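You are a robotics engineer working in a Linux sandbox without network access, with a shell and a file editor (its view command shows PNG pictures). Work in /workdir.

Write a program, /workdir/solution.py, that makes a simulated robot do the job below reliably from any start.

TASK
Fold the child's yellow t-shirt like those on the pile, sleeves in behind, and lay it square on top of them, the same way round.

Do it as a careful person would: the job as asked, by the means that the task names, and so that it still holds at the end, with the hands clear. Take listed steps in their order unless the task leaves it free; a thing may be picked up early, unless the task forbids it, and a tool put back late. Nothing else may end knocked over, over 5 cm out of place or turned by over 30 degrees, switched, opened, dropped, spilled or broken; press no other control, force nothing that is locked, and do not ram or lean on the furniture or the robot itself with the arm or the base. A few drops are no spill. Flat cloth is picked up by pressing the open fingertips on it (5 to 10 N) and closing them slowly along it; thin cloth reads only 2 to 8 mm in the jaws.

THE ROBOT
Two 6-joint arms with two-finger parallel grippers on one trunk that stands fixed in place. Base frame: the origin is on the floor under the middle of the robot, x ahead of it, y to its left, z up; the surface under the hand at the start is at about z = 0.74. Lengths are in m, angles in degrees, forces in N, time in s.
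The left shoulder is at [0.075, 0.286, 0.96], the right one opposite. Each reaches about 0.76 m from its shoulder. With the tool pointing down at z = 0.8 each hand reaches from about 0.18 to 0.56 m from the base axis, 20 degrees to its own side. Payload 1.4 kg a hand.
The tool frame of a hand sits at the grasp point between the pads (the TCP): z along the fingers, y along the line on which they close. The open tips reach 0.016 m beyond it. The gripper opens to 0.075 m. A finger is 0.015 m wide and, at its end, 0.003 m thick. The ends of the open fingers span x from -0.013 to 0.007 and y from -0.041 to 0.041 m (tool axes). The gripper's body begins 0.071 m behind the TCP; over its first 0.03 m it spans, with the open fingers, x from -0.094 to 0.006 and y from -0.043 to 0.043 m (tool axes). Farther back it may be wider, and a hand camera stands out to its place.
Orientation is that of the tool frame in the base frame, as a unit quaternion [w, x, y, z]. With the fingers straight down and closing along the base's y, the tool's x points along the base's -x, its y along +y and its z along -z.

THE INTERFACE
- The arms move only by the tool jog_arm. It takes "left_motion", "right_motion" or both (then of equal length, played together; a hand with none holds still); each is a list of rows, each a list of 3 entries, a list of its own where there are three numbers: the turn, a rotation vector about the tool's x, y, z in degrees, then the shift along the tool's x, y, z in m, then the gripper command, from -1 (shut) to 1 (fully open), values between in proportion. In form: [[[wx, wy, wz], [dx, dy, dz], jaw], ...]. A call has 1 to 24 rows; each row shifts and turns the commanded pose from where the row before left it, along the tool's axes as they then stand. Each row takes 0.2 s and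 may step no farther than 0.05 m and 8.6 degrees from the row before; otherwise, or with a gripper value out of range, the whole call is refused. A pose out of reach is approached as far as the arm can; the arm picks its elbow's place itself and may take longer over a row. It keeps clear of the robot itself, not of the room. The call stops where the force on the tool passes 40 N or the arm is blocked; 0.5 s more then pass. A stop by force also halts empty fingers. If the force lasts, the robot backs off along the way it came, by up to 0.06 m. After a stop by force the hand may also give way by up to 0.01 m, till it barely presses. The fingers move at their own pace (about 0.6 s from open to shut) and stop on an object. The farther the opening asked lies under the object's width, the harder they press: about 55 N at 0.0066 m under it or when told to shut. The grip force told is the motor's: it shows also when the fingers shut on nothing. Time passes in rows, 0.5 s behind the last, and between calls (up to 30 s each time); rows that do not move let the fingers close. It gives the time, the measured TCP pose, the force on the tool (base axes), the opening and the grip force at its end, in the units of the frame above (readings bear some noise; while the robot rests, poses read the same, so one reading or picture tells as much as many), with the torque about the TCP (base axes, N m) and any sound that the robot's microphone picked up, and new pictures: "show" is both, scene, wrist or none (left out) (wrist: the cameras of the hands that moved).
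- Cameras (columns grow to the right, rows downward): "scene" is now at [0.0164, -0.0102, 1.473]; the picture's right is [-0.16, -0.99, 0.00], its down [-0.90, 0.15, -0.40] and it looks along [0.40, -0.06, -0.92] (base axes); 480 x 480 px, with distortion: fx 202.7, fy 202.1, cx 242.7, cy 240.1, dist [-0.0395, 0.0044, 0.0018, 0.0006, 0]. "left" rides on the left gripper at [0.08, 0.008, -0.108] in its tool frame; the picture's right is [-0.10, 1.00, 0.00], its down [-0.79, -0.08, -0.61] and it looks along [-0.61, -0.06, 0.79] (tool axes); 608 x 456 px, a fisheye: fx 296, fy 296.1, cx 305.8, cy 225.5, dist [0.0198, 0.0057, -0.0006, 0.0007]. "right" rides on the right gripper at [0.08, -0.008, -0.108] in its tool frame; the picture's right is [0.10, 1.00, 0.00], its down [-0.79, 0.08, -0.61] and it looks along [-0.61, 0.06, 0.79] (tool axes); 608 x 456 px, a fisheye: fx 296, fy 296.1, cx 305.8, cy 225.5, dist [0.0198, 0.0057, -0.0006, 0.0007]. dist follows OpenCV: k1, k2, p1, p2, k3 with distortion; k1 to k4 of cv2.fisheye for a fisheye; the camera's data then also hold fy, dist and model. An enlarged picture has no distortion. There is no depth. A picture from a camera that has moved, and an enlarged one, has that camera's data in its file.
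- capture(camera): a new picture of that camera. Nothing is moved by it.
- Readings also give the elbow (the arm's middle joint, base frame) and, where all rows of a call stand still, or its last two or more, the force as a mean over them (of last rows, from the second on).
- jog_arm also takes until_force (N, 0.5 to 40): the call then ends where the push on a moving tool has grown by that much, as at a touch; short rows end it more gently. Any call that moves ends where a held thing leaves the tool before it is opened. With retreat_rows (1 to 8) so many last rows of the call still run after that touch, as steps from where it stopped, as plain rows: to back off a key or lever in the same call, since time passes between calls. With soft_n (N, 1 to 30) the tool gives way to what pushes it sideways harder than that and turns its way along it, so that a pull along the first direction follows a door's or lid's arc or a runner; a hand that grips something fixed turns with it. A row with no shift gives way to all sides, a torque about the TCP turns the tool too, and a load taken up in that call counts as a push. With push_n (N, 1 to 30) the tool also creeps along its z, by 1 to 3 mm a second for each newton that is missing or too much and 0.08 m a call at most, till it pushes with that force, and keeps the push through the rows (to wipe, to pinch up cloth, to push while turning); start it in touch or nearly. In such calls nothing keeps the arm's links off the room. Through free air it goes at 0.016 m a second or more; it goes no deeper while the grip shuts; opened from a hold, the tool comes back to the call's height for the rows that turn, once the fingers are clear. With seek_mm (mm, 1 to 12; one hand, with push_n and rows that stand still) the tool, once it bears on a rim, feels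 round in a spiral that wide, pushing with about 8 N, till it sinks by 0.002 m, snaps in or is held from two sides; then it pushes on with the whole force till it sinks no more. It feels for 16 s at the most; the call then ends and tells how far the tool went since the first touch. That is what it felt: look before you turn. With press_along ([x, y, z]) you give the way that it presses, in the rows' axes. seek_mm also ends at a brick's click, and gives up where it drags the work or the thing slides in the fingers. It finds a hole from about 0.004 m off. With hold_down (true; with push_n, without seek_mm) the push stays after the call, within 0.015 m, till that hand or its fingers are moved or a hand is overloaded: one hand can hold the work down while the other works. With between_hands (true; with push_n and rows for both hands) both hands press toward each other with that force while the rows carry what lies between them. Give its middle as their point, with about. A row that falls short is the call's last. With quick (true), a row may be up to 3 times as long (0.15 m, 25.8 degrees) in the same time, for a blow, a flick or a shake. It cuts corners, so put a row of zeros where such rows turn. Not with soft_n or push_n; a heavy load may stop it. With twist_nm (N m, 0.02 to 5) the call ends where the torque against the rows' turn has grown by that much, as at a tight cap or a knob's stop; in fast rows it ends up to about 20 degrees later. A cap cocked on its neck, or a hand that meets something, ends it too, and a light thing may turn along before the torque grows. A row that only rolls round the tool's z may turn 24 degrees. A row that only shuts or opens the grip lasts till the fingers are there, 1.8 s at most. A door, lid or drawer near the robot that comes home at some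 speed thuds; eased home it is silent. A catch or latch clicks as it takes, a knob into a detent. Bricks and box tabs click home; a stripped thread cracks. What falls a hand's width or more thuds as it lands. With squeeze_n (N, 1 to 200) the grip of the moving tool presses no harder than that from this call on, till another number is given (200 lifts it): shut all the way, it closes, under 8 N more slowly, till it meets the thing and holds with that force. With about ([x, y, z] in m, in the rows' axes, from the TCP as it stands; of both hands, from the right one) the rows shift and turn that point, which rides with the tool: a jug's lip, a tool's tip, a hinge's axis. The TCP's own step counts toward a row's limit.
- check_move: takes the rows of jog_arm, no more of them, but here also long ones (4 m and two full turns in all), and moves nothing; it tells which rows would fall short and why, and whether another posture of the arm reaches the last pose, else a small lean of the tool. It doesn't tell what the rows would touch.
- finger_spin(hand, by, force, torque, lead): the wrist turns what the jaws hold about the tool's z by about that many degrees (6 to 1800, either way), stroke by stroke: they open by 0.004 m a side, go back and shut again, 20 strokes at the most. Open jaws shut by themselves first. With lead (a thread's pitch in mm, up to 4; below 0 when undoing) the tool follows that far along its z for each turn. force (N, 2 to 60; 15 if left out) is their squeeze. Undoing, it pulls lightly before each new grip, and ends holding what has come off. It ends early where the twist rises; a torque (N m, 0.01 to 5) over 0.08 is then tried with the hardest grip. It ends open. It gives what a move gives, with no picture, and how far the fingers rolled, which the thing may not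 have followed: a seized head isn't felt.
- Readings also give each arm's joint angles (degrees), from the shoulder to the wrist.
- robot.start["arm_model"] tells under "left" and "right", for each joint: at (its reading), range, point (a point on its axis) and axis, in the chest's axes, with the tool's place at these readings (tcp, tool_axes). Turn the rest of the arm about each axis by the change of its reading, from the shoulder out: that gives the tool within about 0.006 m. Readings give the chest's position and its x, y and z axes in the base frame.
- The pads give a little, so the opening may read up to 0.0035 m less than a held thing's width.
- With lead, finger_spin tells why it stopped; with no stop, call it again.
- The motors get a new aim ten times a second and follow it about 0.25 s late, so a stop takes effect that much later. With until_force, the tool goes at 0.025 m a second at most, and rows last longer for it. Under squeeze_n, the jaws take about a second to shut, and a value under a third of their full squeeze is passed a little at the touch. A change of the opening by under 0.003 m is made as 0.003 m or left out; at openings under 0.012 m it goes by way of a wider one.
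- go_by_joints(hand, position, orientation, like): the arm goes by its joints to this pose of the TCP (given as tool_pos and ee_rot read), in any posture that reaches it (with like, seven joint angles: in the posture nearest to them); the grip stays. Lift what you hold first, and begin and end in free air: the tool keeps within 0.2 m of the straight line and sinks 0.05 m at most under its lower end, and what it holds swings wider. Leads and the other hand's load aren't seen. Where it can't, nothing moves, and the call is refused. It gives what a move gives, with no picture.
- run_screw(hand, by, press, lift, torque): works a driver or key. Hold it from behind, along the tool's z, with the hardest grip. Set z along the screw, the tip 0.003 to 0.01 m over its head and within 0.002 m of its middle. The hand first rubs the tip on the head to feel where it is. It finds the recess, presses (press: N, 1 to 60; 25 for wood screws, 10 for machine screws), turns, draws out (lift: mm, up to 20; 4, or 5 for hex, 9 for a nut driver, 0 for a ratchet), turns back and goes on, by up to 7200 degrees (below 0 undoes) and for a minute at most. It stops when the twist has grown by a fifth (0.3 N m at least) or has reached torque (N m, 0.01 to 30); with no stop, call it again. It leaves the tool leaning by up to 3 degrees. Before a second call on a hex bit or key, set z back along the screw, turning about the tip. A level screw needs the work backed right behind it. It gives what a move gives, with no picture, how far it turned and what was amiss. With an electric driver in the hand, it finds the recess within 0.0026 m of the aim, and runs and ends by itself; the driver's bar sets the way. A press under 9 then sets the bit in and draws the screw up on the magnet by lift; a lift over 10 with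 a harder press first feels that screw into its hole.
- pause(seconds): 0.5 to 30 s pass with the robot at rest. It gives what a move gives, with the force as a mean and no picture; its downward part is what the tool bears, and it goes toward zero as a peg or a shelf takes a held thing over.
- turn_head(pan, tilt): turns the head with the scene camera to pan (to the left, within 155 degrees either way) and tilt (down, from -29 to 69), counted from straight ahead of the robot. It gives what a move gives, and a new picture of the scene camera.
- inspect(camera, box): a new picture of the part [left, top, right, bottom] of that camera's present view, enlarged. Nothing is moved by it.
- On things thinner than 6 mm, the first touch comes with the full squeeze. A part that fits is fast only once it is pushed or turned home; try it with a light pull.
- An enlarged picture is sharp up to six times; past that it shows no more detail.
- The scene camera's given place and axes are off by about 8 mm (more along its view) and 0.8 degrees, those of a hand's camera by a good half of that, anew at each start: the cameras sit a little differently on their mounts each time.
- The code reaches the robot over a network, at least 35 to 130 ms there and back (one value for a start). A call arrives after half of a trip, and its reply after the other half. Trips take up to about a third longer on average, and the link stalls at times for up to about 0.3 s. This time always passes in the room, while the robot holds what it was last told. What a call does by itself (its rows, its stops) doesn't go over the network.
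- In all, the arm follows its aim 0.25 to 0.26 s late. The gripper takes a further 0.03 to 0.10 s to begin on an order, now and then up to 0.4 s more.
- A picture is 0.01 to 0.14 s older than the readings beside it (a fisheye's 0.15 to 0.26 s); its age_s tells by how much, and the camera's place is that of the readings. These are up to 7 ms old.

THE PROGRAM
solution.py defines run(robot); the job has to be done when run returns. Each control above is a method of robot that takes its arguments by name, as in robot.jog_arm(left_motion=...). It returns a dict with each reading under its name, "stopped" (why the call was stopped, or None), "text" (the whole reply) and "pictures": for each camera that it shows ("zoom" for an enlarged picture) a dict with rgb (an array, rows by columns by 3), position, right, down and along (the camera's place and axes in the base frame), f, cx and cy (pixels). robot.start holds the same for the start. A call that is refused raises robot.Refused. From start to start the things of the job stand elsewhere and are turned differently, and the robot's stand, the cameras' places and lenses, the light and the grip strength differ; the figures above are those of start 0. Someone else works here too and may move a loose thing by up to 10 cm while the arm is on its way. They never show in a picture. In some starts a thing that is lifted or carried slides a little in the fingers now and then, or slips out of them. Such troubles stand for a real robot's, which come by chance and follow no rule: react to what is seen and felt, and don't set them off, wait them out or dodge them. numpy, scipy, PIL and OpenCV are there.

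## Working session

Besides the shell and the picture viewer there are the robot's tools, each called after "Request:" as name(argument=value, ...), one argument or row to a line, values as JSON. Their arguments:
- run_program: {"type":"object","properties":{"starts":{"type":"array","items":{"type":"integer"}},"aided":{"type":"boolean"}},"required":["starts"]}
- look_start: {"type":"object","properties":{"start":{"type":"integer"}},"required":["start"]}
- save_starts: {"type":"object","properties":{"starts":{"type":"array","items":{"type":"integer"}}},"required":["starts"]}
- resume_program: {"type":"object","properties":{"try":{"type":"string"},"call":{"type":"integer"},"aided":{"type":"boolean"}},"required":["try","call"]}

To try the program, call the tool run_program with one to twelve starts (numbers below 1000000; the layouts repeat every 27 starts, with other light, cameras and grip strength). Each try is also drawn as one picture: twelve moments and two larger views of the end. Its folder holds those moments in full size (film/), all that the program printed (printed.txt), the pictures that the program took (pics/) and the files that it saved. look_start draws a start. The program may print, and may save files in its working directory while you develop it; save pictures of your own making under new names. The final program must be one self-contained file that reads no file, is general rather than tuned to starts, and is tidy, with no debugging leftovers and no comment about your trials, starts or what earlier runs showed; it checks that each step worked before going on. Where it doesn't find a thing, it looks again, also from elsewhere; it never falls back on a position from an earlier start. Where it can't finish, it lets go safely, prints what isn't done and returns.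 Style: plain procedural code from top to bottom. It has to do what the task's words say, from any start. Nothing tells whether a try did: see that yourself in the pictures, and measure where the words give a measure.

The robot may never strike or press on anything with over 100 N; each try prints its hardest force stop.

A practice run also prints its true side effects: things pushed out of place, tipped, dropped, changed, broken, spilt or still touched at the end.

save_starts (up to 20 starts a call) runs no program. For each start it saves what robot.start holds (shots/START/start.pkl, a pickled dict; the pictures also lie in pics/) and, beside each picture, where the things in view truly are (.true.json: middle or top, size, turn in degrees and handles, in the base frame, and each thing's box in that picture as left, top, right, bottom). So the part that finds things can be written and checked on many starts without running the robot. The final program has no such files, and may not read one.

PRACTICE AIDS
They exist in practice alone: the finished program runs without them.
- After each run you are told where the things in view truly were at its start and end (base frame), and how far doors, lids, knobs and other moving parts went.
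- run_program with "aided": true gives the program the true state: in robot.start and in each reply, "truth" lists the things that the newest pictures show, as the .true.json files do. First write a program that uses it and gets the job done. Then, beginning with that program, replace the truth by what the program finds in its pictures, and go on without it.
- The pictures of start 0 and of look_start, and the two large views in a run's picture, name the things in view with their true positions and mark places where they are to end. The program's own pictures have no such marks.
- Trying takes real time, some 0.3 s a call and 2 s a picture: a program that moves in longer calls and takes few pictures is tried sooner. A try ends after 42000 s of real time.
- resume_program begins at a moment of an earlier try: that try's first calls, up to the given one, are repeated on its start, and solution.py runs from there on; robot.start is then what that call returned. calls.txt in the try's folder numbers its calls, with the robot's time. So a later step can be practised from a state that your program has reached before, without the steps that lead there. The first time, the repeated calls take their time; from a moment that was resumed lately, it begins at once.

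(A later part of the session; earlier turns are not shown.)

View /tmp/m0.png

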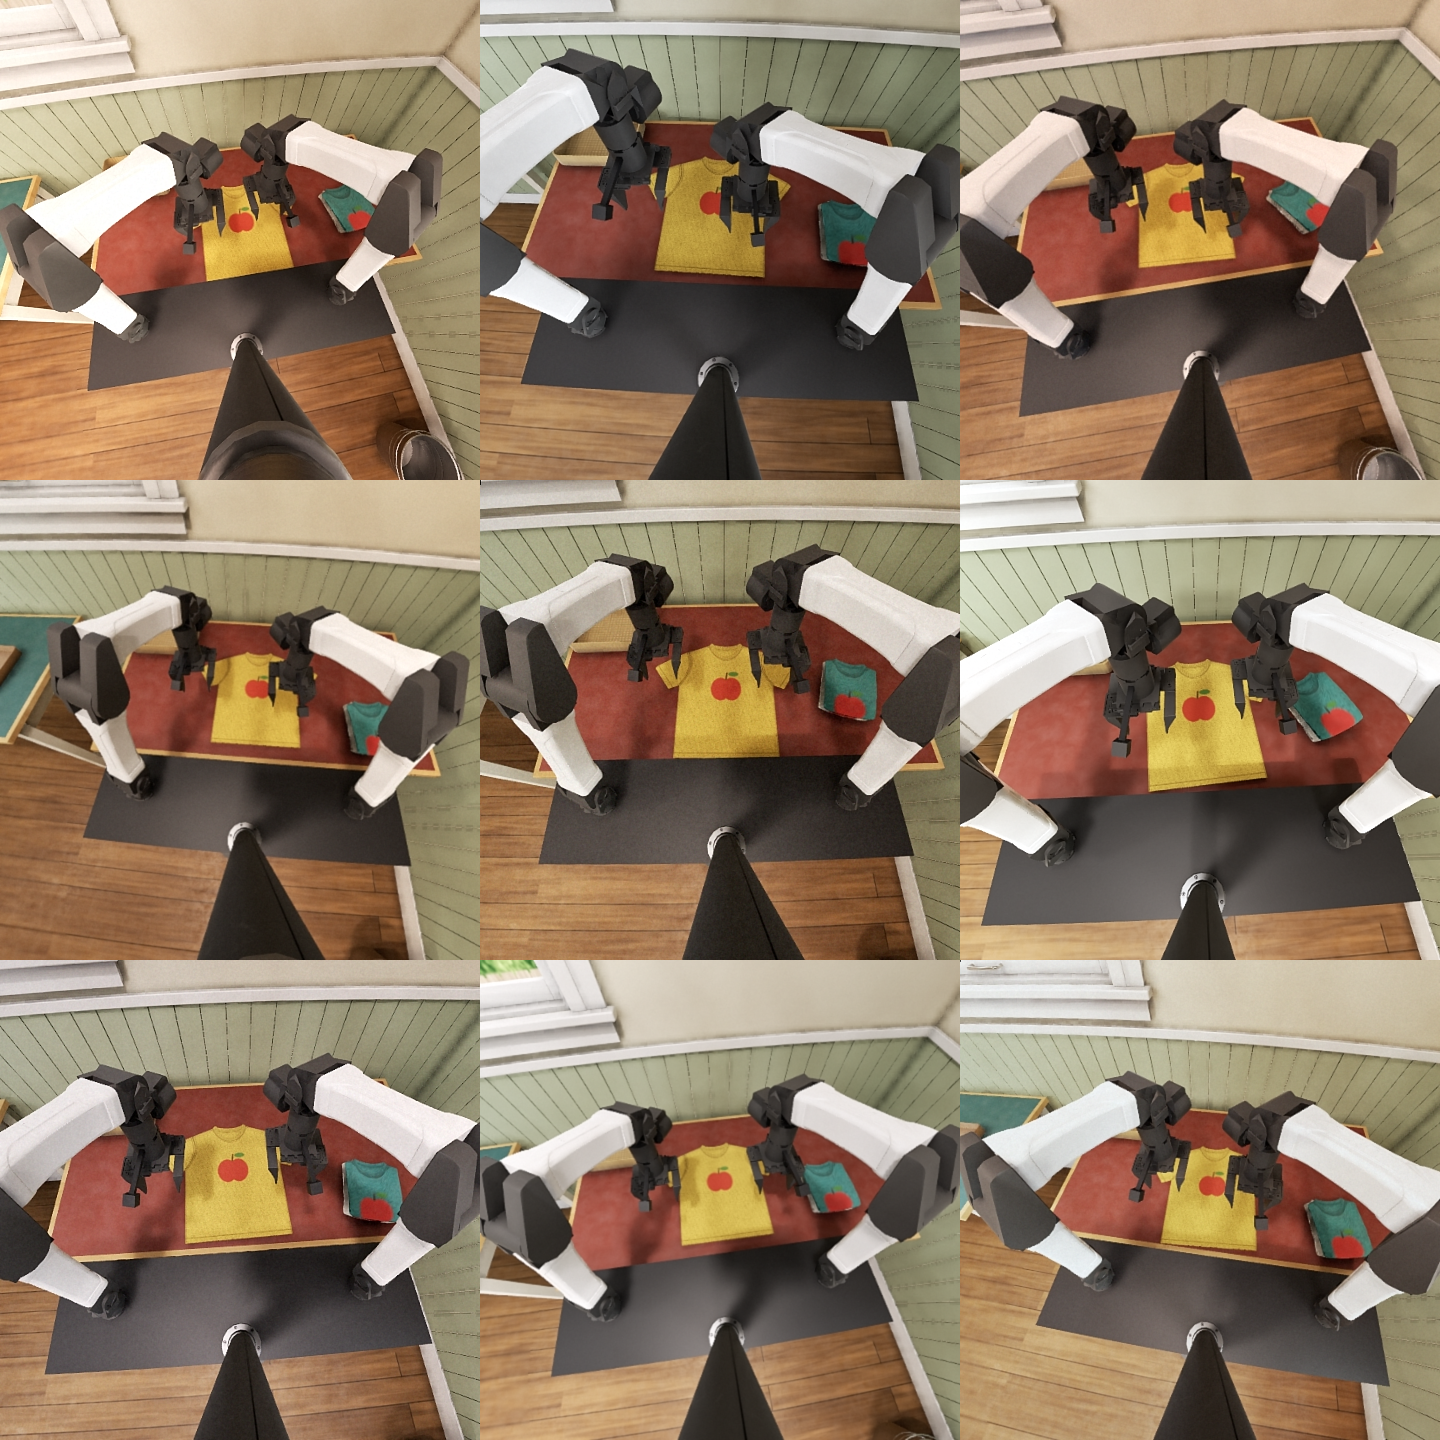

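View /tmp/m1.png

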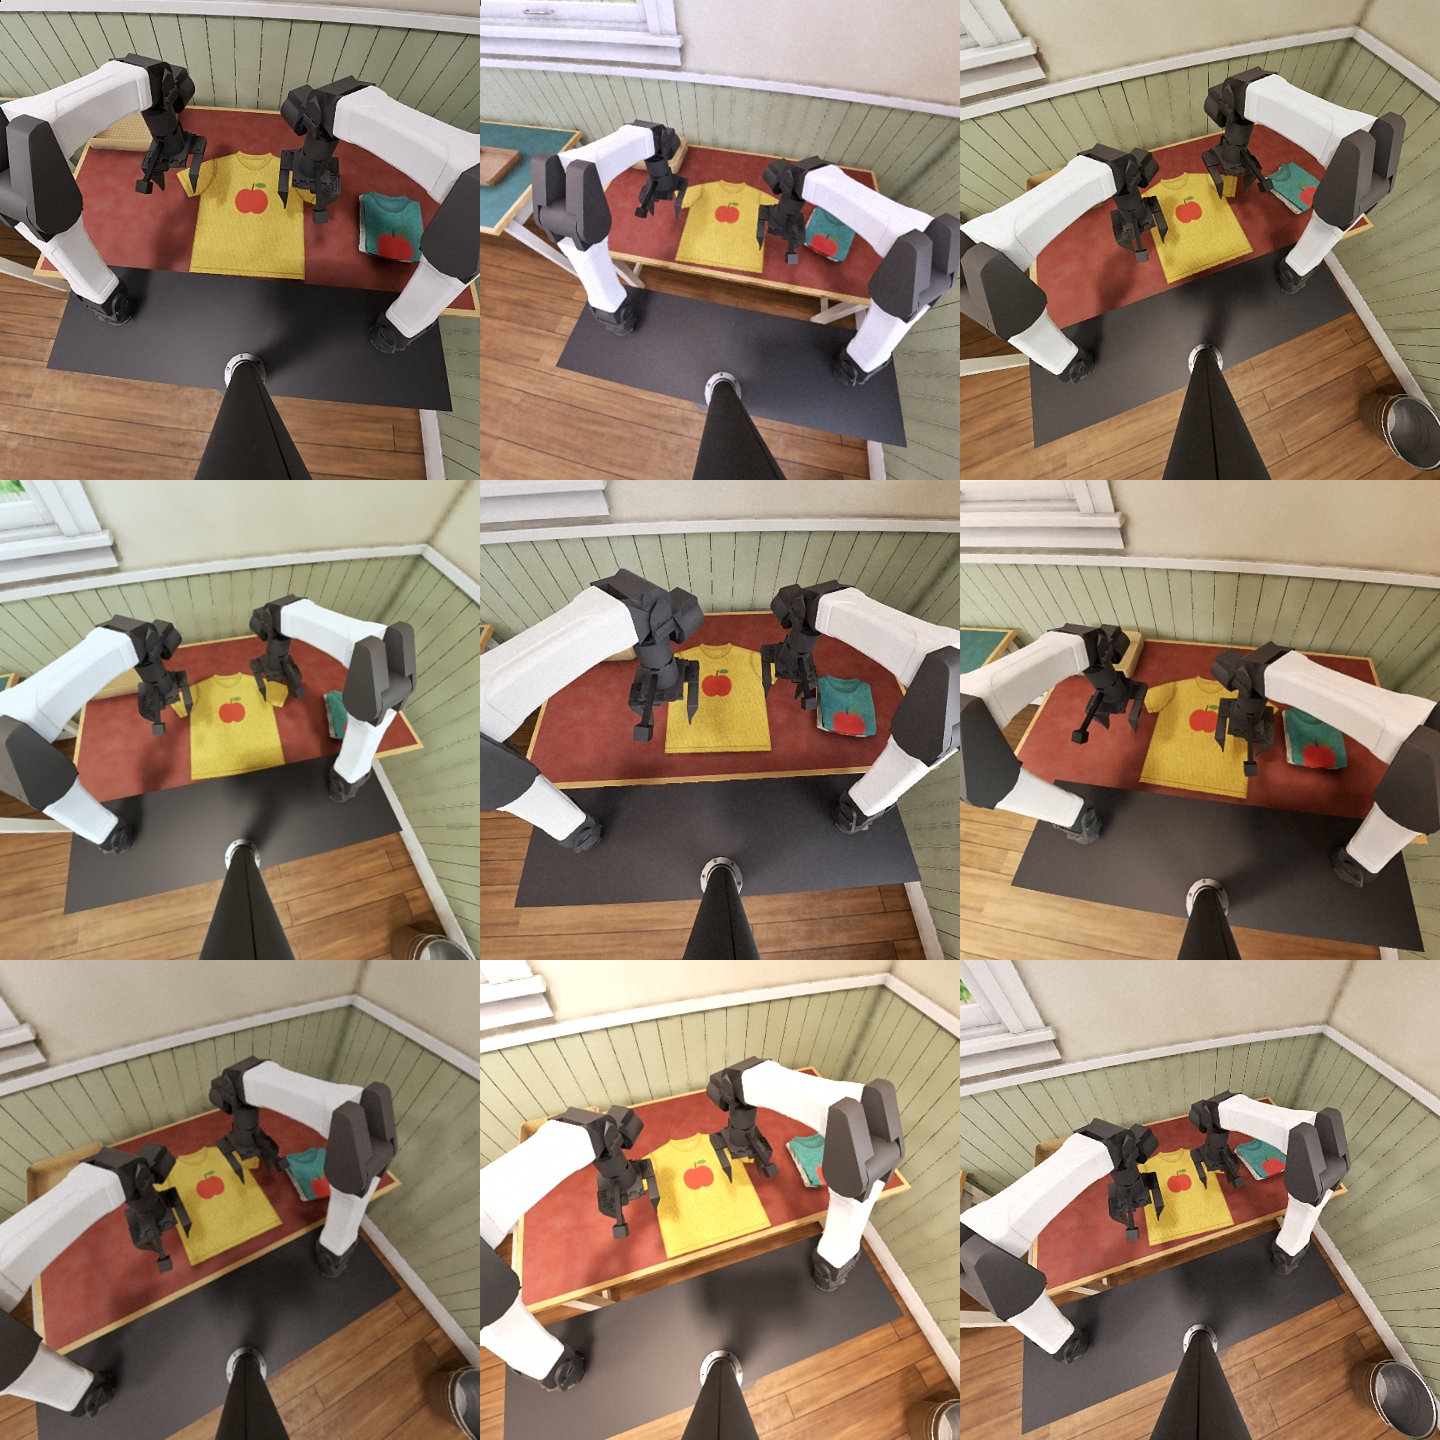

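View /tmp/m2.png

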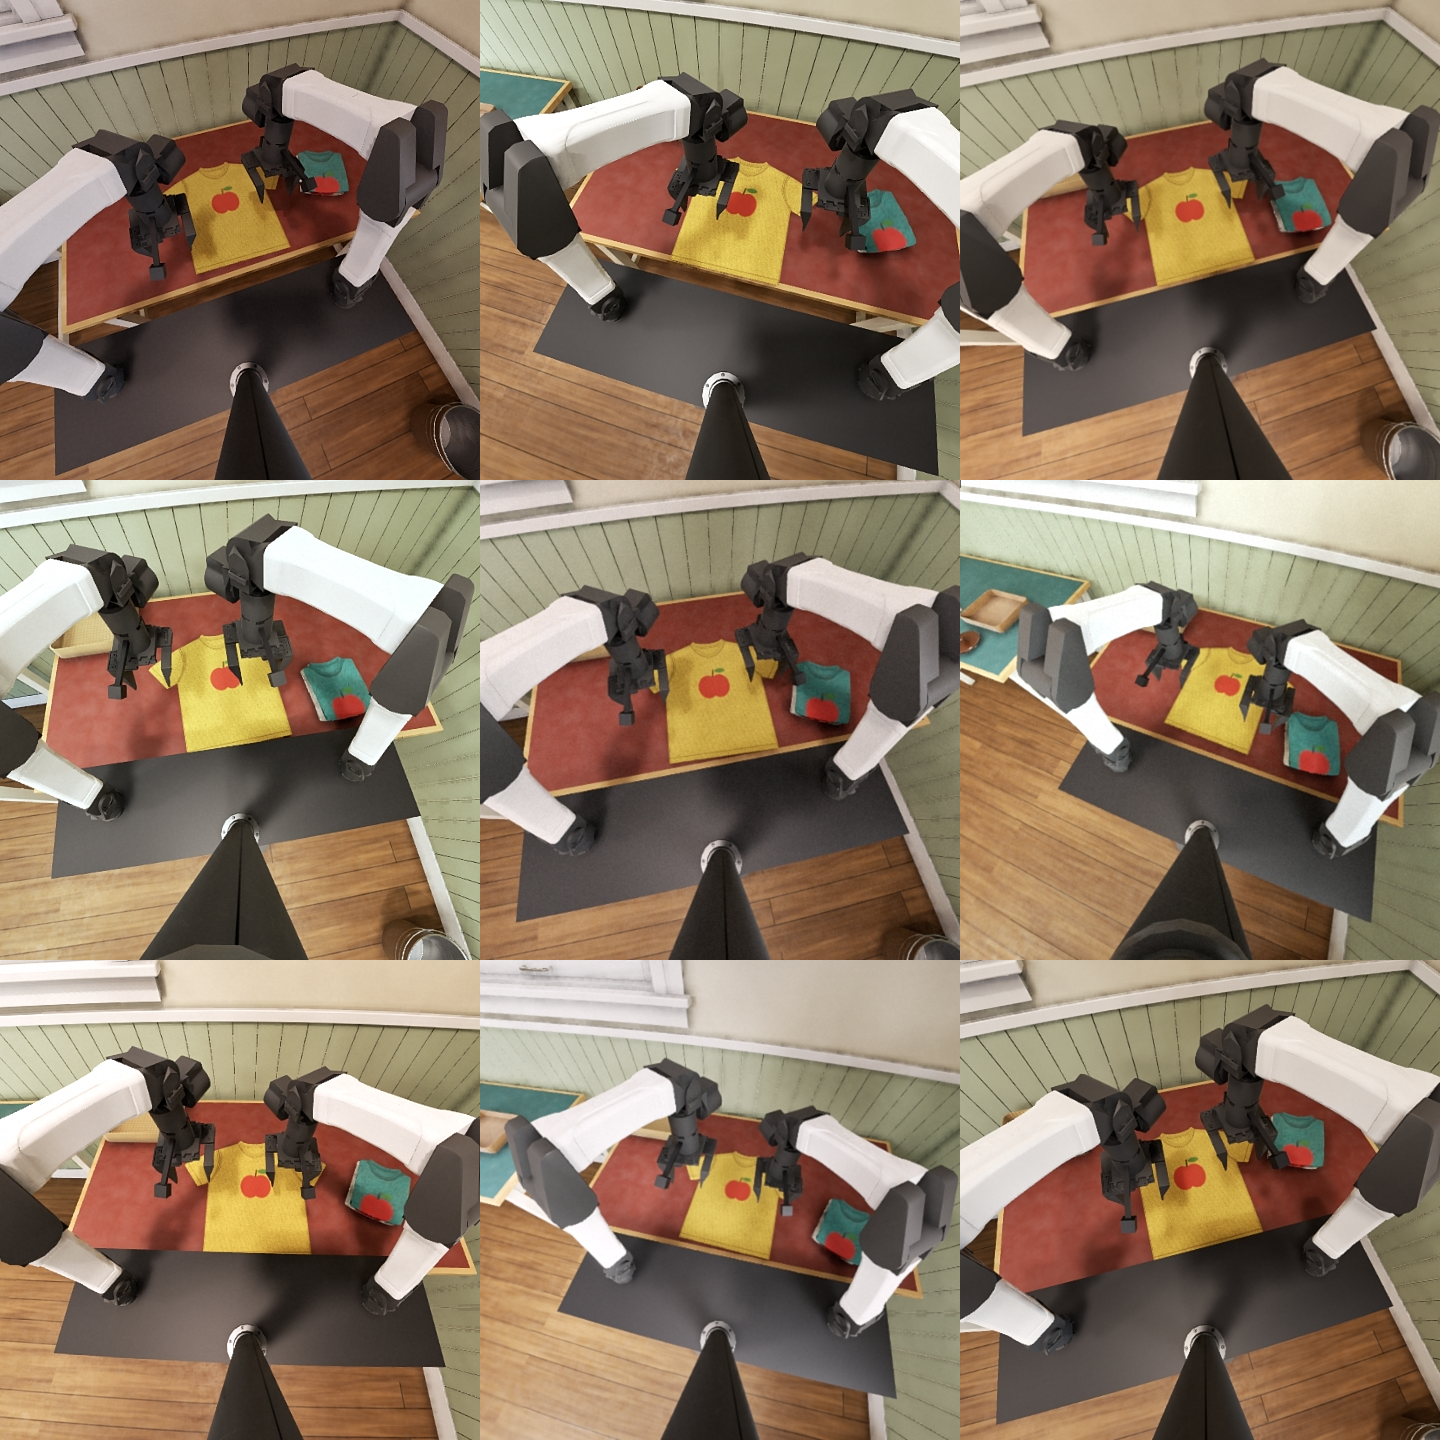

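View /workdir/runs/002_start1/pics/000_right.png

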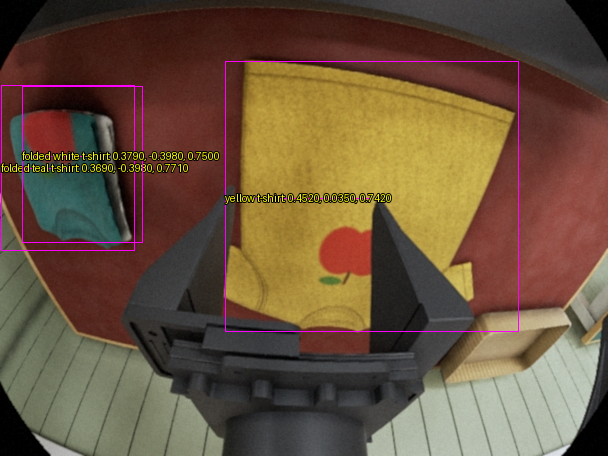

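```bash
cd /workdir; which gcc g++ cc clang; python3 --version; python3 -c "import numba" ; python3 -c "import matplotlib"; python3 -c "import mujoco"; python3 -c "import skimage"; mkdir -p dev; cat > dev/geo.py <<'E'
import numpy as np, cv2, pickle, json
def project(cam, P):
    P=np.asarray(P,float); d=P-np.asarray(cam['position'])
    x,y,z=d@np.asarray(cam['right']),d@np.asarray(cam['down']),d@np.asarray(cam['along'])
    k=cam.get('dist'); fy=cam.get('fy',cam['f'])
    if cam.get('model')=='fisheye':
        r=np.hypot(x,y)+1e-12; t=np.arctan2(r,z)
        s=t*(1+k[0]*t**2+k[1]*t**4+k[2]*t**6+k[3]*t**8)/r
        a,b=x*s,y*s
    else:
        z=np.maximum(z,1e-6); a,b=x/z,y/z
        if k is not None:
            r2=a*a+b*b; g=1+k[0]*r2+k[1]*r2**2+k[4]*r2**3
            a,b=a*g+2*k[2]*a*b+k[3]*(r2+2*a*a), b*g+k[2]*(r2+2*b*b)+2*k[3]*a*b
    return np.stack([cam['cx']+cam['f']*a,cam['cy']+fy*b],-1)
def topview(cam,z=0.742,x0=0.05,x1=1.05,y0=-0.85,y1=0.85,res=0.002):
    xs=np.arange(x1,x0,-res); ys=np.arange(y1,y0,-res)
    X,Y=np.meshgrid(xs,ys,indexing='ij')
    uv=project(cam,np.stack([X,Y,np.full_like(X,z)],-1)).astype(np.float32)
    return cv2.remap(cam['rgb'],uv[...,0],uv[...,1],cv2.INTER_LINEAR)
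def grid(im,x1,y1,res,step=0.1):
    im=im.copy()
    for x in np.arange(-1,1.5,step):
        r=int(round((x1-x)/res))
        if 0<=r<im.shape[0]:
            im[r,::4]=255; cv2.putText(im,f'{x:.2f}',(0,r),0,0.35,(255,255,255))
    for y in np.arange(-1,1.5,step):
        c=int(round((y1-y)/res))
        if 0<=c<im.shape[1]:
            im[::4,c]=255; cv2.putText(im,f'{y:.2f}',(c,10),0,0.35,(255,255,255))
    return im
def loadpic(path):
    c=json.load(open(path[:-4]+'.json')); c['rgb']=cv2.imread(path)[...,::-1].copy(); return c
def save(p,im): cv2.imwrite(p,im[...,::-1])
E
python3 - <<'E'
import sys; sys.path.insert(0,'dev')
from geo import *
ims=[]
for s,c in [(10,'scene'),(1,'right')]:
    d=pickle.load(open(f'shots/{s}/start.pkl','rb'))
    ims.append(grid(topview(d['pictures'][c]),1.05,0.85,0.002))
save('/tmp/a.png',np.vstack(ims))
E
```

```text
Python 3.13.15which: no gcc in (/usr/local/sbin:/usr/local/bin:/usr/sbin:/usr/bin:/sbin:/bin)
which: no g++ in (/usr/local/sbin:/usr/local/bin:/usr/sbin:/usr/bin:/sbin:/bin)
which: no cc in (/usr/local/sbin:/usr/local/bin:/usr/sbin:/usr/bin:/sbin:/bin)
which: no clang in (/usr/local/sbin:/usr/local/bin:/usr/sbin:/usr/bin:/sbin:/bin)
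Traceback (most recent call last):
  File "<string>", line 1, in <module>
    import numba
ModuleNotFoundError: No module named 'numba'
Traceback (most recent call last):
  File "<string>", line 1, in <module>
    import matplotlib
ModuleNotFoundError: No module named 'matplotlib'
Traceback (most recent call last):
  File "<string>", line 1, in <module>
    import skimage
ModuleNotFoundError: No module named 'skimage'
```

View /tmp/a.png

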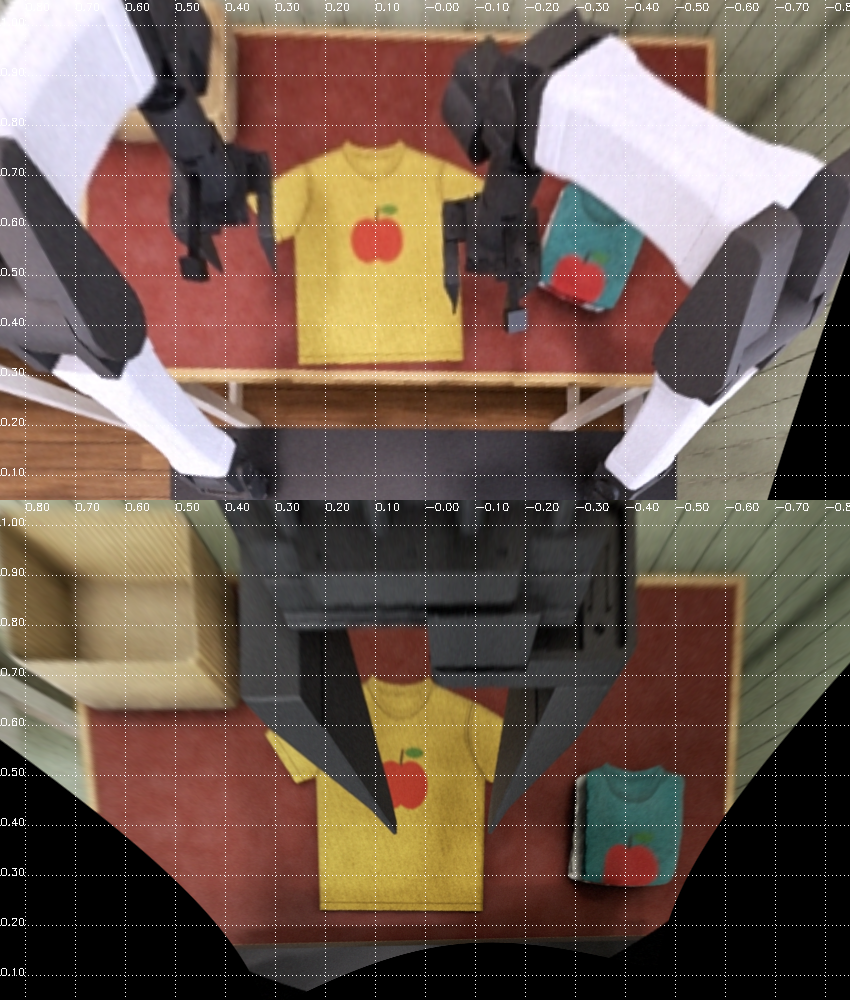

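```bash
cd /workdir; python3 -c "import mujoco; print(mujoco.__version__)"; python3 - <<'E'
import pickle,numpy as np
np.set_printoptions(precision=4,suppress=True)
from scipy.spatial.transform import Rotation as Rot
def fk(m,q):
    R=np.eye(3);p=np.zeros(3); pts=[]
    for a,pt,ax,qq in zip(m['at'],m['point'],m['axis'],q):
        ax=np.array(ax);pt=np.array(pt)
        pts.append((R@pt+p,R@ax))
        if np.linalg.norm(ax)<.5: continue
        r=Rot.from_rotvec(ax/np.linalg.norm(ax)*np.radians(qq-a)).as_matrix()
        p=p+R@(pt-r@pt); R=R@r
    return R@np.array(m['tcp'])+p, R@np.array(m['tool_axes']).T,pts
for s in [0,1,10]:
  d=pickle.load(open(f'shots/{s}/start.pkl','rb'))
  for h in ['left','right']:
    m=d['arm_model'][h]
    p,R,pts=fk(m,[0,0,0,90,90,90,0])
    print(s,h,p,R.ravel()); 
    if s==0:
        for a in pts: print('   ',a)
E
```

```text
3.10.0
0 left [0.281  0.3    0.0837] [-1.      0.0001 -0.      0.0001  1.     -0.0001  0.     -0.0001 -1.    ]
    (array([ 0.06  ,  0.3   , -0.0409]), array([ 0.,  0., -1.]))
    (array([0.08, 0.3 , 0.  ]), array([0.0001, 1.    , 0.    ]))
    (array([0.08, 0.3 , 0.  ]), array([0., 0., 0.]))
    (array([0.08 , 0.3  , 0.264]), array([0.0001, 1.    , 0.    ]))
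    (array([0.325 , 0.2999, 0.324 ]), array([ 0.0001,  1.    , -0.    ]))
    (array([0.3645, 0.3   , 0.2501]), array([ 1., -0., -0.]))
    (array([0.3249, 0.3   , 0.2147]), array([0.    , 0.0001, 1.    ]))
0 right [ 0.281  -0.3     0.0837] [-1.0001  0.0001  0.0001  0.0001  1.      0.     -0.0001  0.     -1.    ]
    (array([ 0.06  , -0.3   , -0.0409]), array([0., 0., 1.]))
    (array([ 0.08, -0.3 ,  0.  ]), array([0.0001, 1.    , 0.    ]))
    (array([ 0.08, -0.3 ,  0.  ]), array([0., 0., 0.]))
    (array([ 0.08 , -0.3  ,  0.264]), array([0.0001, 1.    , 0.    ]))
    (array([ 0.325, -0.3  ,  0.324]), array([0.0001, 1.    , 0.    ]))
    (array([ 0.3645, -0.3   ,  0.25  ]), array([-1.    ,  0.0001, -0.    ]))
    (array([ 0.325 , -0.3   ,  0.2147]), array([ 0.0001,  0.    , -1.    ]))
1 left [0.281  0.3    0.0837] [-1.      0.     -0.      0.      1.      0.      0.0001 -0.     -1.    ]
1 right [ 0.281  -0.3     0.0837] [-1.      0.0001  0.      0.0001  1.     -0.0001  0.     -0.0001 -1.    ]
10 left [0.281  0.3    0.0837] [-1.      0.0001  0.      0.      1.0001  0.0001  0.0001  0.     -1.    ]
10 right [ 0.281  -0.3     0.0837] [-1.     -0.     -0.0001  0.0001  1.0001  0.      0.0001  0.0001 -1.    ]
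```

```bash
cd /workdir; cat > dev/lib0.py <<'E'
import numpy as np, cv2, time
from scipy.spatial.transform import Rotation as Rot, Slerp
np.set_printoptions(precision=4,suppress=True,linewidth=160)
DOWN=np.diag([-1.,1,-1])
HANDS=('left','right')
S={}
def ori(yaw=0,tilt=0,heading=None):
    """tool turned by yaw about the vertical, then fingers leaned by tilt toward heading"""
    if heading is None: heading=yaw
    h=np.radians(heading)
    return (Rot.from_rotvec(np.radians(tilt)*np.array([np.sin(h),-np.cos(h),0]))*Rot.from_euler('z',yaw,degrees=True)).as_matrix()@DOWN
def pose(r,h):
    q=r[h+'_ee_rot']; return np.array(r[h+'_tool_pos']),Rot.from_quat([q[1],q[2],q[3],q[0]]).as_matrix()
def init(robot):
    S['r']=robot.start; S['t0']=time.time()
    for h in HANDS:
        S[h]=pose(robot.start,h); S[h+'j']=1.0 if robot.start[h+'_grip_width']>0.07 else (-1.0 if robot.start[h+'_gripper_force']>5 else robot.start[h+'_grip_width']/0.0375-1)
def log(tag,r=None):
    r=r or S['r']
    s=f"[{tag}] t={r['time_s']:.1f} real={time.time()-S['t0']:.0f} stop={r['stopped']}"
    for h in HANDS:
        p,R=pose(r,h)
        e=Rot.from_matrix(R@S[h][1].T).as_rotvec(degrees=True)
        s+=f"\n   {h[0]} p={p} err_mm={np.round((p-S[h][0])*1000,1)} rot={np.round(e,1)} F={r[h+'_force']} w={r[h+'_grip_width']} g={r[h+'_gripper_force']}"
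    print(s)
def play(robot,tracks,**kw):
    """tracks: hand -> list of (p,R,jaw), one per row"""
    n=len(next(iter(tracks.values())))
    for i in range(0,n,24):
        a={}
        for h,tr in tracks.items():
            rows=[]
            for p,R,j in tr[i:i+24]:
                p0,R0=S[h]
                rows.append([Rot.from_matrix(R0.T@R).as_rotvec(degrees=True).tolist(),(R0.T@(p-p0)).tolist(),float(j)])
                S[h]=(np.array(p),R); S[h+'j']=j
            a[h+'_motion']=rows
        k=dict(kw)
        if i+24<n: k.pop('show',None)
        r=robot.jog_arm(**a,**k); S['r']=r
        if r['stopped']: break
    return r
def line(a,b,n,j):
    sl=Slerp([0,1],Rot.from_matrix([a[1],b[1]]))
    return [(a[0]+(b[0]-a[0])*t,sl(t).as_matrix(),j) for t in np.arange(1,n+1)/n]
def goto(robot,step=0.04,turn=7.5,hold=0,**kw):
    goals={h:kw.pop(h) for h in HANDS if h in kw}
    n=1; G={}
    for h,g in goals.items():
        p=np.array(g[0],float) if g[0] is not None else S[h][0]
        R=g[1] if len(g)>1 and g[1] is not None else S[h][1]
        j=g[2] if len(g)>2 else S[h+'j']
        G[h]=(p,R,j)
        n=max(n,int(np.ceil(np.linalg.norm(p-S[h][0])/step)),int(np.ceil(np.degrees(Rot.from_matrix(S[h][1].T@R).magnitude())/turn)))
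    return play(robot,{h:line(S[h],g,n,g[2])+[g]*hold for h,g in G.items()},**kw)
def jaw(w): return w/0.0375-1
E
cat > dev/e1.py <<'E'
def run(robot):
    init(robot); log('start')
    goto(robot,left=([0.25,0.52,1.0],ori(40)),right=([0.22,-0.55,1.0],ori(-50))); log('aside')
    for i in range(2):
        goto(robot,left=(None,),right=(None,)); log('still')
    r=robot.turn_head(pan=-10,tilt=60); print(r['text'][:200])
    r=robot.inspect(camera='scene',box=[120,120,400,330]); 
    print({k:v for k,v in r['pictures']['zoom'].items() if k!='rgb'}, r['pictures']['zoom']['rgb'].shape)
    goto(robot,left=([0.25,0.17,0.80],ori(0),jaw(0.04)),right=([0.245,-0.09,0.80],ori(0),jaw(0.04)),show='both'); log('above')
    goto(robot,left=([0.25,0.17,0.775],),right=([0.245,-0.09,0.775],)); log('above')
    for k in range(3):
        r=goto(robot,left=([0.25,0.17,0.770-0.005*k],),right=([0.245,-0.09,0.770-0.005*k],),hold=2); log('down')
    r=goto(robot,left=(None,),hold=7,push_n=7); log('push'); print(r['text'])
    p,R=S['left']
    r=play(robot,{'left':[(p,R,j) for j in np.linspace(jaw(0.04),-1,10)]},push_n=7,show='wrist'); log('close'); print(r['text'])
    r=goto(robot,right=(None,),hold=7,push_n=7); log('push')
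    p,R=S['right']
    r=play(robot,{'right':[(p,R,j) for j in np.linspace(jaw(0.04),-1,10)]},push_n=7,show='wrist'); log('close')
    goto(robot,left=([0.27,0.17,0.85],),right=([0.265,-0.09,0.85],),step=0.02,show='both'); log('lift')
    goto(robot,left=([0.35,0.17,1.0],ori(0,30)),right=([0.345,-0.09,1.0],ori(0,30)),step=0.02,show='both'); log('lift')
    goto(robot,left=([0.42,0.17,1.22],ori(0,70)),right=([0.415,-0.09,1.22],ori(0,70)),step=0.02,show='both'); log('lift')
E
cat dev/lib0.py dev/e1.py > solution.py
```

```text
(no output)
```

Request:
run_program(
  starts=[1],
  aided=true,
)

```text
start 1: the program ran to its end; ended at 31 s after 17 calls; force stops 0; side effects: apple tee is still touched; picture: runs/004_start1/film.png
truly, at the start (base frame, m): yellow t-shirt middle [0.452, 0.035, 0.742], its own corners (two of the hem, then the upper outer ends) [[0.225, 0.208, 0.742], [0.216, -0.125, 0.742], [0.559, -0.22, 0.743], [0.574, 0.284, 0.743]], the middle of its top edge [0.655, 0.029, 0.742], 100% lying open; folded teal t-shirt middle [0.369, -0.398, 0.771], turned -93.0 degrees; folded white t-shirt middle [0.379, -0.398, 0.75], turned -96.0 degrees
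truly, at the end (base frame, m): yellow t-shirt middle [0.451, 0.043, 1.043], its own corners (two of the hem, then the upper outer ends) [[0.44, 0.174, 1.174], [0.418, -0.11, 1.16], [0.428, -0.138, 0.919], [0.428, 0.213, 0.911]], the middle of its top edge [0.442, 0.038, 0.847], 15% lying open
ose] t=19.2 real=177 stop=None
   l p=[0.2488 0.17   0.7576] err_mm=[-1.2  0.  -2.4] rot=[-0.3  0.7  0.1] F=[-0.3, 0.0, 7.9] w=0.0032 g=51.5
   r p=[ 0.2435 -0.0897  0.7626] err_mm=[-1.5  0.3  2.6] rot=[0.2 0.3 0.6] F=[-0.8, -0.6, 1.0] w=0.04 g=0.1
time_s: 19.2
left_tool_pos: [0.2488, 0.17, 0.7576]
left_ee_rot: [-0.006, -0.001, 1.0, -0.003]
left_force: [-0.3, 0.0, 7.9]
left_mean force: [-0.01, 0.04, 7.54]
left_moment: [0.02, -0.01, -0.03]
left_grip_width: 0.0032
left_gripper_force: 51.5
left_joint angles: [28.8, 22.9, 0.0, 135.6, 22.0, 89.4, 28.9]
left_elbow: [0.1681, 0.2409, 1.2029]
right_tool_pos: [0.2435, -0.0897, 0.7626]
right_ee_rot: [-0.003, -0.005, 1.0, 0.002]
right_force: [-0.8, -0.6, 1.0]
right_mean force: [-0.13, -0.17, 0.73]
right_moment: [0.04, 0.0, 0.02]
right_grip_width: 0.04
right_gripper_force: 0.1
right_joint angles: [42.7, 28.2, 0.0, 124.5, 27.4, 89.6, 42.1]
right_elbow: [0.166, -0.2018, 1.1929]
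left joints allow a turn about the tool's z of: [120.0, -90.0]
chest position: [0.0, -0.0001, 0.96]
chest axes: [[1.0, 0.0, 0.0001], [0.0, 1.0, 0.0], [-0.0001, 0.0, 1.0]]
head pan, tilt: [-10.0, 60.1]
[push] t=20.6 real=206 stop=None
   l p=[0.2488 0.17   0.7576] err_mm=[-1.2  0.  -2.4] rot=[-0.3  0.7  0.1] F=[-2.2, 0.9, 7.0] w=0.0032 g=51.2
   r p=[ 0.2431 -0.0894  0.7575] err_mm=[-1.9  0.6 -2.5] rot=[0.1 0.5 0.6] F=[0.2, -0.1, 10.1] w=0.04 g=0.1
[close] t=24.3 real=288 stop=stopped in row 10 (right hand): the held thing left the tool; the commanded pose is now the measured one
   l p=[0.2486 0.1697 0.758 ] err_mm=[-1.4 -0.3 -2. ] rot=[-0.5  0.8  0.1] F=[-0.1, 0.1, 4.5] w=0.0032 g=50.6
   r p=[ 0.2433 -0.0834  0.7582] err_mm=[-1.7  6.6 -1.8] rot=[1.9 0.8 0.2] F=[-0.3, 0.2, 4.5] w=0.0053 g=4.2
[lift] t=25.9 real=322 stop=None
   l p=[0.274  0.1685 0.8451] err_mm=[ 4.  -1.5 -4.9] rot=[-0.9 -0.2  0.5] F=[1.0, -1.3, -0.5] w=0.003 g=51.0
   r p=[ 0.2657 -0.0827  0.8456] err_mm=[ 0.7  7.3 -4.4] rot=[ 2.7  0.2 -0.5] F=[-0.2, -0.4, -2.5] w=0.0035 g=44.6
[lift] t=28.2 real=372 stop=None
   l p=[0.3516 0.1685 0.9949] err_mm=[ 1.6 -1.5 -5.1] rot=[-1.6  1.3  0.1] F=[0.7, -0.9, -1.3] w=0.003 g=51.4
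   r p=[ 0.3455 -0.0857  0.9935] err_mm=[ 0.5  4.3 -6.5] rot=[ 3.1  1.4 -0.1] F=[0.6, 0.5, -1.4] w=0.0032 g=45.3
[lift] t=31.2 real=430 stop=None
   l p=[0.4221 0.1696 1.2108] err_mm=[ 2.1 -0.4 -9.2] rot=[-1.2  2.2 -1. ] F=[-0.5, 0.4, -1.4] w=0.003 g=51.3
   r p=[ 0.4167 -0.0936  1.2116] err_mm=[ 1.7 -3.6 -8.4] rot=[2.8 2.  0.7] F=[-1.2, 0.4, -0.7] w=0.0032 g=45.2
```

```bash
cd /workdir; ls runs/004_start1 runs/004_start1/*/; head -50 runs/004_start1/printed.txt | cut -c1-220; cat runs/004_start1/calls.txt | cut -c1-150
```

```text
runs/004_start1:
calls.txt
film
film.png
pics
printed.txt
solution.py

runs/004_start1/film/:
00_0s.png
01_6s.png
02_6s.png
03_9s.png
04_16s.png
05_24s.png
06_24s.png
07_26s.png
08_28s.png
09_31s.png
10_31s.png
11_31s.png

runs/004_start1/pics/:
000_left.json
000_left.png
000_right.json
000_right.png
000_scene.json
000_scene.png
004_scene.json
004_scene.png
005_zoom.json
005_zoom.png
006_left.json
006_left.png
006_right.json
006_right.png
006_scene.json
006_scene.png
013_left.json
013_left.png
015_right.json
015_right.png
017_left.json
017_left.png
017_right.json
017_right.png
017_scene.json
017_scene.png
018_left.json
018_left.png
018_right.json
018_right.png
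018_scene.json
018_scene.png
019_left.json
019_left.png
019_right.json
019_right.png
019_scene.json
019_scene.png
[start] t=0.0 real=0 stop=None
   l p=[0.286  0.1732 1.0228] err_mm=[0. 0. 0.] rot=[0. 0. 0.] F=[-0.5, 0.0, -0.1] w=0.075 g=0.1
   r p=[ 0.27   -0.0467  0.9523] err_mm=[0. 0. 0.] rot=[0. 0. 0.] F=[-0.5, 0.1, -0.1] w=0.075 g=0.1
[aside] t=3.1 real=6 stop=None
   l p=[0.2498 0.5204 1.0008] err_mm=[-0.2  0.4  0.8] rot=[0.6 0.1 0.3] F=[-1.0, -1.0, -0.8] w=0.075 g=0.1
   r p=[ 0.2212 -0.5539  0.999 ] err_mm=[ 1.2 -3.9 -1. ] rot=[-1.2 -0.4 -0.6] F=[-1.2, 0.9, -0.5] w=0.075 g=0.2
[still] t=3.9 real=8 stop=None
   l p=[0.2496 0.5211 1.0008] err_mm=[-0.4  1.1  0.8] rot=[ 0.6 -0.   0.2] F=[-0.8, -1.7, -0.9] w=0.075 g=0.0
   r p=[ 0.2191 -0.5522  0.9999] err_mm=[-0.9 -2.2 -0.1] rot=[-0.4  0.2 -0.6] F=[-1.2, 1.7, 0.1] w=0.075 g=0.1
[still] t=4.7 real=10 stop=None
   l p=[0.2496 0.5211 1.0008] err_mm=[-0.4  1.1  0.8] rot=[ 0.6 -0.   0.2] F=[-1.3, -1.6, -1.1] w=0.075 g=0.0
   r p=[ 0.219  -0.5521  0.9999] err_mm=[-1.  -2.1 -0.1] rot=[-0.4  0.2 -0.6] F=[-0.8, 2.1, -1.4] w=0.075 g=0.0
time_s: 5.9
left_tool_pos: [0.2497, 0.5212, 1.0008]
left_ee_rot: [0.002, -0.344, 0.939, 0.005]
left_force: [-1.6, -1.0, -0.8]
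left_moment: [0.01, 0.01, 0.02]
left_grip_width: 0.075
left_gripper_force:
{'position': array([ 0.0248, -0.0125,  1.4804]), 'right': array([-0.174 , -0.9847,  0.    ]), 'down': array([-0.8533,  0.1508, -0.4991]), 'along': array([ 0.4915, -0.0868, -0.8666]), 'f': 418.0, 'cx': 209.9, 'cy': 266.9,
[above] t=9.2 real=27 stop=None
   l p=[0.2489 0.1688 0.8015] err_mm=[-1.1 -1.2  1.5] rot=[-0.3  0.3 -0.8] F=[0.3, 1.0, -0.3] w=0.04 g=0.1
   r p=[ 0.244  -0.0897  0.8038] err_mm=[-1.   0.3  3.8] rot=[0.3 0.1 0.7] F=[-1.0, -0.9, 0.1] w=0.04 g=0.2
[above] t=10.0 real=29 stop=None
   l p=[0.2469 0.17   0.7779] err_mm=[-3.1  0.   2.9] rot=[ 0.1  1.  -0.5] F=[0.4, -0.9, 0.2] w=0.04 g=0.1
   r p=[ 0.2426 -0.0914  0.7797] err_mm=[-2.4 -1.4  4.7] rot=[-0.3  1.   0.5] F=[-0.1, 0.3, 0.6] w=0.04 g=0.1
[down] t=11.2 real=32 stop=None
   l p=[0.251  0.168  0.7725] err_mm=[ 1.  -2.   2.5] rot=[-0.5  0.1 -0.3] F=[-0.7, 0.9, 0.8] w=0.04 g=0.1
   r p=[ 0.2444 -0.0892  0.7735] err_mm=[-0.6  0.8  3.5] rot=[0.2 0.3 0.6] F=[-0.6, 0.0, 1.2] w=0.04 g=0.0
[down] t=12.3 real=35 stop=None
   l p=[0.2497 0.1685 0.7668] err_mm=[-0.3 -1.5  1.8] rot=[-0.5  0.2 -0.3] F=[-1.0, -0.4, 0.4] w=0.04 g=0.0
   r p=[ 0.2441 -0.0899  0.7674] err_mm=[-0.9  0.1  2.4] rot=[0.2 0.3 0.5] F=[0.5, 0.4, 0.8] w=0.04 g=0.1
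[down] t=13.5 real=47 stop=None
   l p=[0.25   0.1689 0.7612] err_mm=[ 0.  -1.1  1.2] rot=[-0.5  0.1 -0.3] F=[1.2, 0.1, 0.3] w=0.04 g=0.1
   r p=[ 0.2437 -0.0895  0.7629] err_mm=[-1.3  0.5  2.9] rot=[0.3 0.3 0.6] F=[-0.2, 0.2, 1.3] w=0.04 g=0.1
[push] t=15.6 real=91 stop=None
   l p=[0.2498 0.1686 0.7579] err_mm=[-0.2 -1.4 -2.1] rot=[-0.3  0.2 -0.3] F=[1.7, -0.4, 8.0] w=0.04 g=0.1
   r p=[ 0.2436 -0.0896  0.7628] err_mm=[-1.4  0.4  2.8] rot=[0.3 0.3 0.6] F=[0.1, -0.3, 0.1] w=0.04 g=0.0
time_s: 15.6
left_tool_pos: [0.2498, 0.1686, 0.7579]
left_ee_rot: [-0.002, 0.003, 1.0, -0.003]
left_force: [1.7, -0.4, 8.0]
left_mean force: [0.72, -0.13, 8.0]
left_moment: [0.11, -0.06, -0.04]
left_grip_width: 0.04
left_gripper_force: 0.1
left_joint angles: [29.1, 22.8, 0.0, 135.6, 21.7, 89.6, 28.7]
left_elbow: [0.167, 0.241, 1.203]
right_tool_pos: [0.2436, -0.0896, 0.7628]
right_ee_rot: [-0.003, -0.005, 1.0, 0.003]
1 3.1 s jog_arm
2 3.9 s jog_arm
3 4.7 s jog_arm
4 5.9 s turn_head
5 6.0 s inspect
6 9.2 s jog_arm
7 10.0 s jog_arm
8 11.2 s jog_arm
9 12.3 s jog_arm
10 13.5 s jog_arm
11 15.6 s jog_arm
12 19.2 s jog_arm
13 20.6 s jog_arm
14 24.3 s jog_arm
15 25.9 s jog_arm
16 28.2 s jog_arm
17 31.2 s jog_arm
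```

View /workdir/runs/004_start1/film.png

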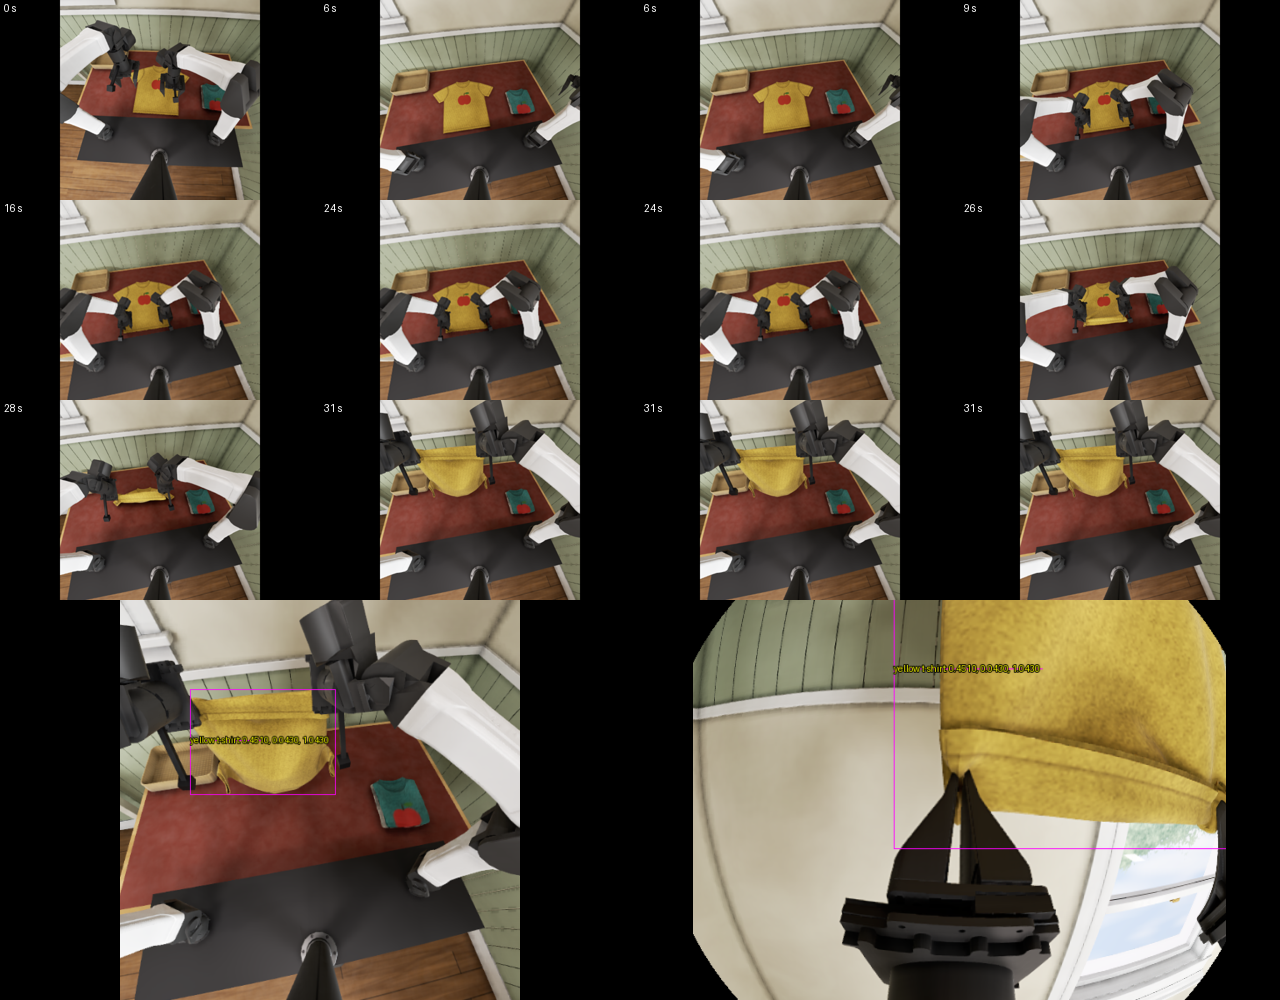

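```bash
cd /workdir; cat > dev/mont.py <<'E'
import sys,cv2,numpy as np
def mont(files,out,cols=3,h=380):
    ims=[]
    for f in files:
        im=cv2.imread(f); im=cv2.resize(im,(int(im.shape[1]*h/im.shape[0]),h),interpolation=cv2.INTER_AREA)
        cv2.putText(im,f.split('/')[-1],(3,14),0,0.5,(255,255,0),1); ims.append(im)
    rows=[np.hstack(ims[i:i+cols]) for i in range(0,len(ims),cols)]
    W=max(r.shape[1] for r in rows)
    cv2.imwrite(out,np.vstack([np.pad(r,((0,0),(0,W-r.shape[1]),(0,0))) for r in rows]))
if __name__=='__main__':
    mont(sys.argv[3:],'/tmp/a.png',int(sys.argv[1]),int(sys.argv[2]))
E
P=runs/004_start1/pics; python3 dev/mont.py 3 380 $P/005_zoom.png $P/013_left.png $P/015_right.png $P/017_left.png $P/017_right.png $P/018_left.png $P/018_scene.png $P/019_left.png $P/019_scene.png; cat $P/005_zoom.json; python3 -c "
import cv2; print(cv2.imread('$P/005_zoom.png').shape)"
```

```text
{"position": [0.0248, -0.0125, 1.4804], "right": [-0.174, -0.9847, 0.0], "down": [-0.8533, 0.1508, -0.4991], "along": [0.4915, -0.0868, -0.8666], "f": 418.0, "cx": 209.9, "cy": 266.9, "age_s": 0.102}(480, 480, 3)
```

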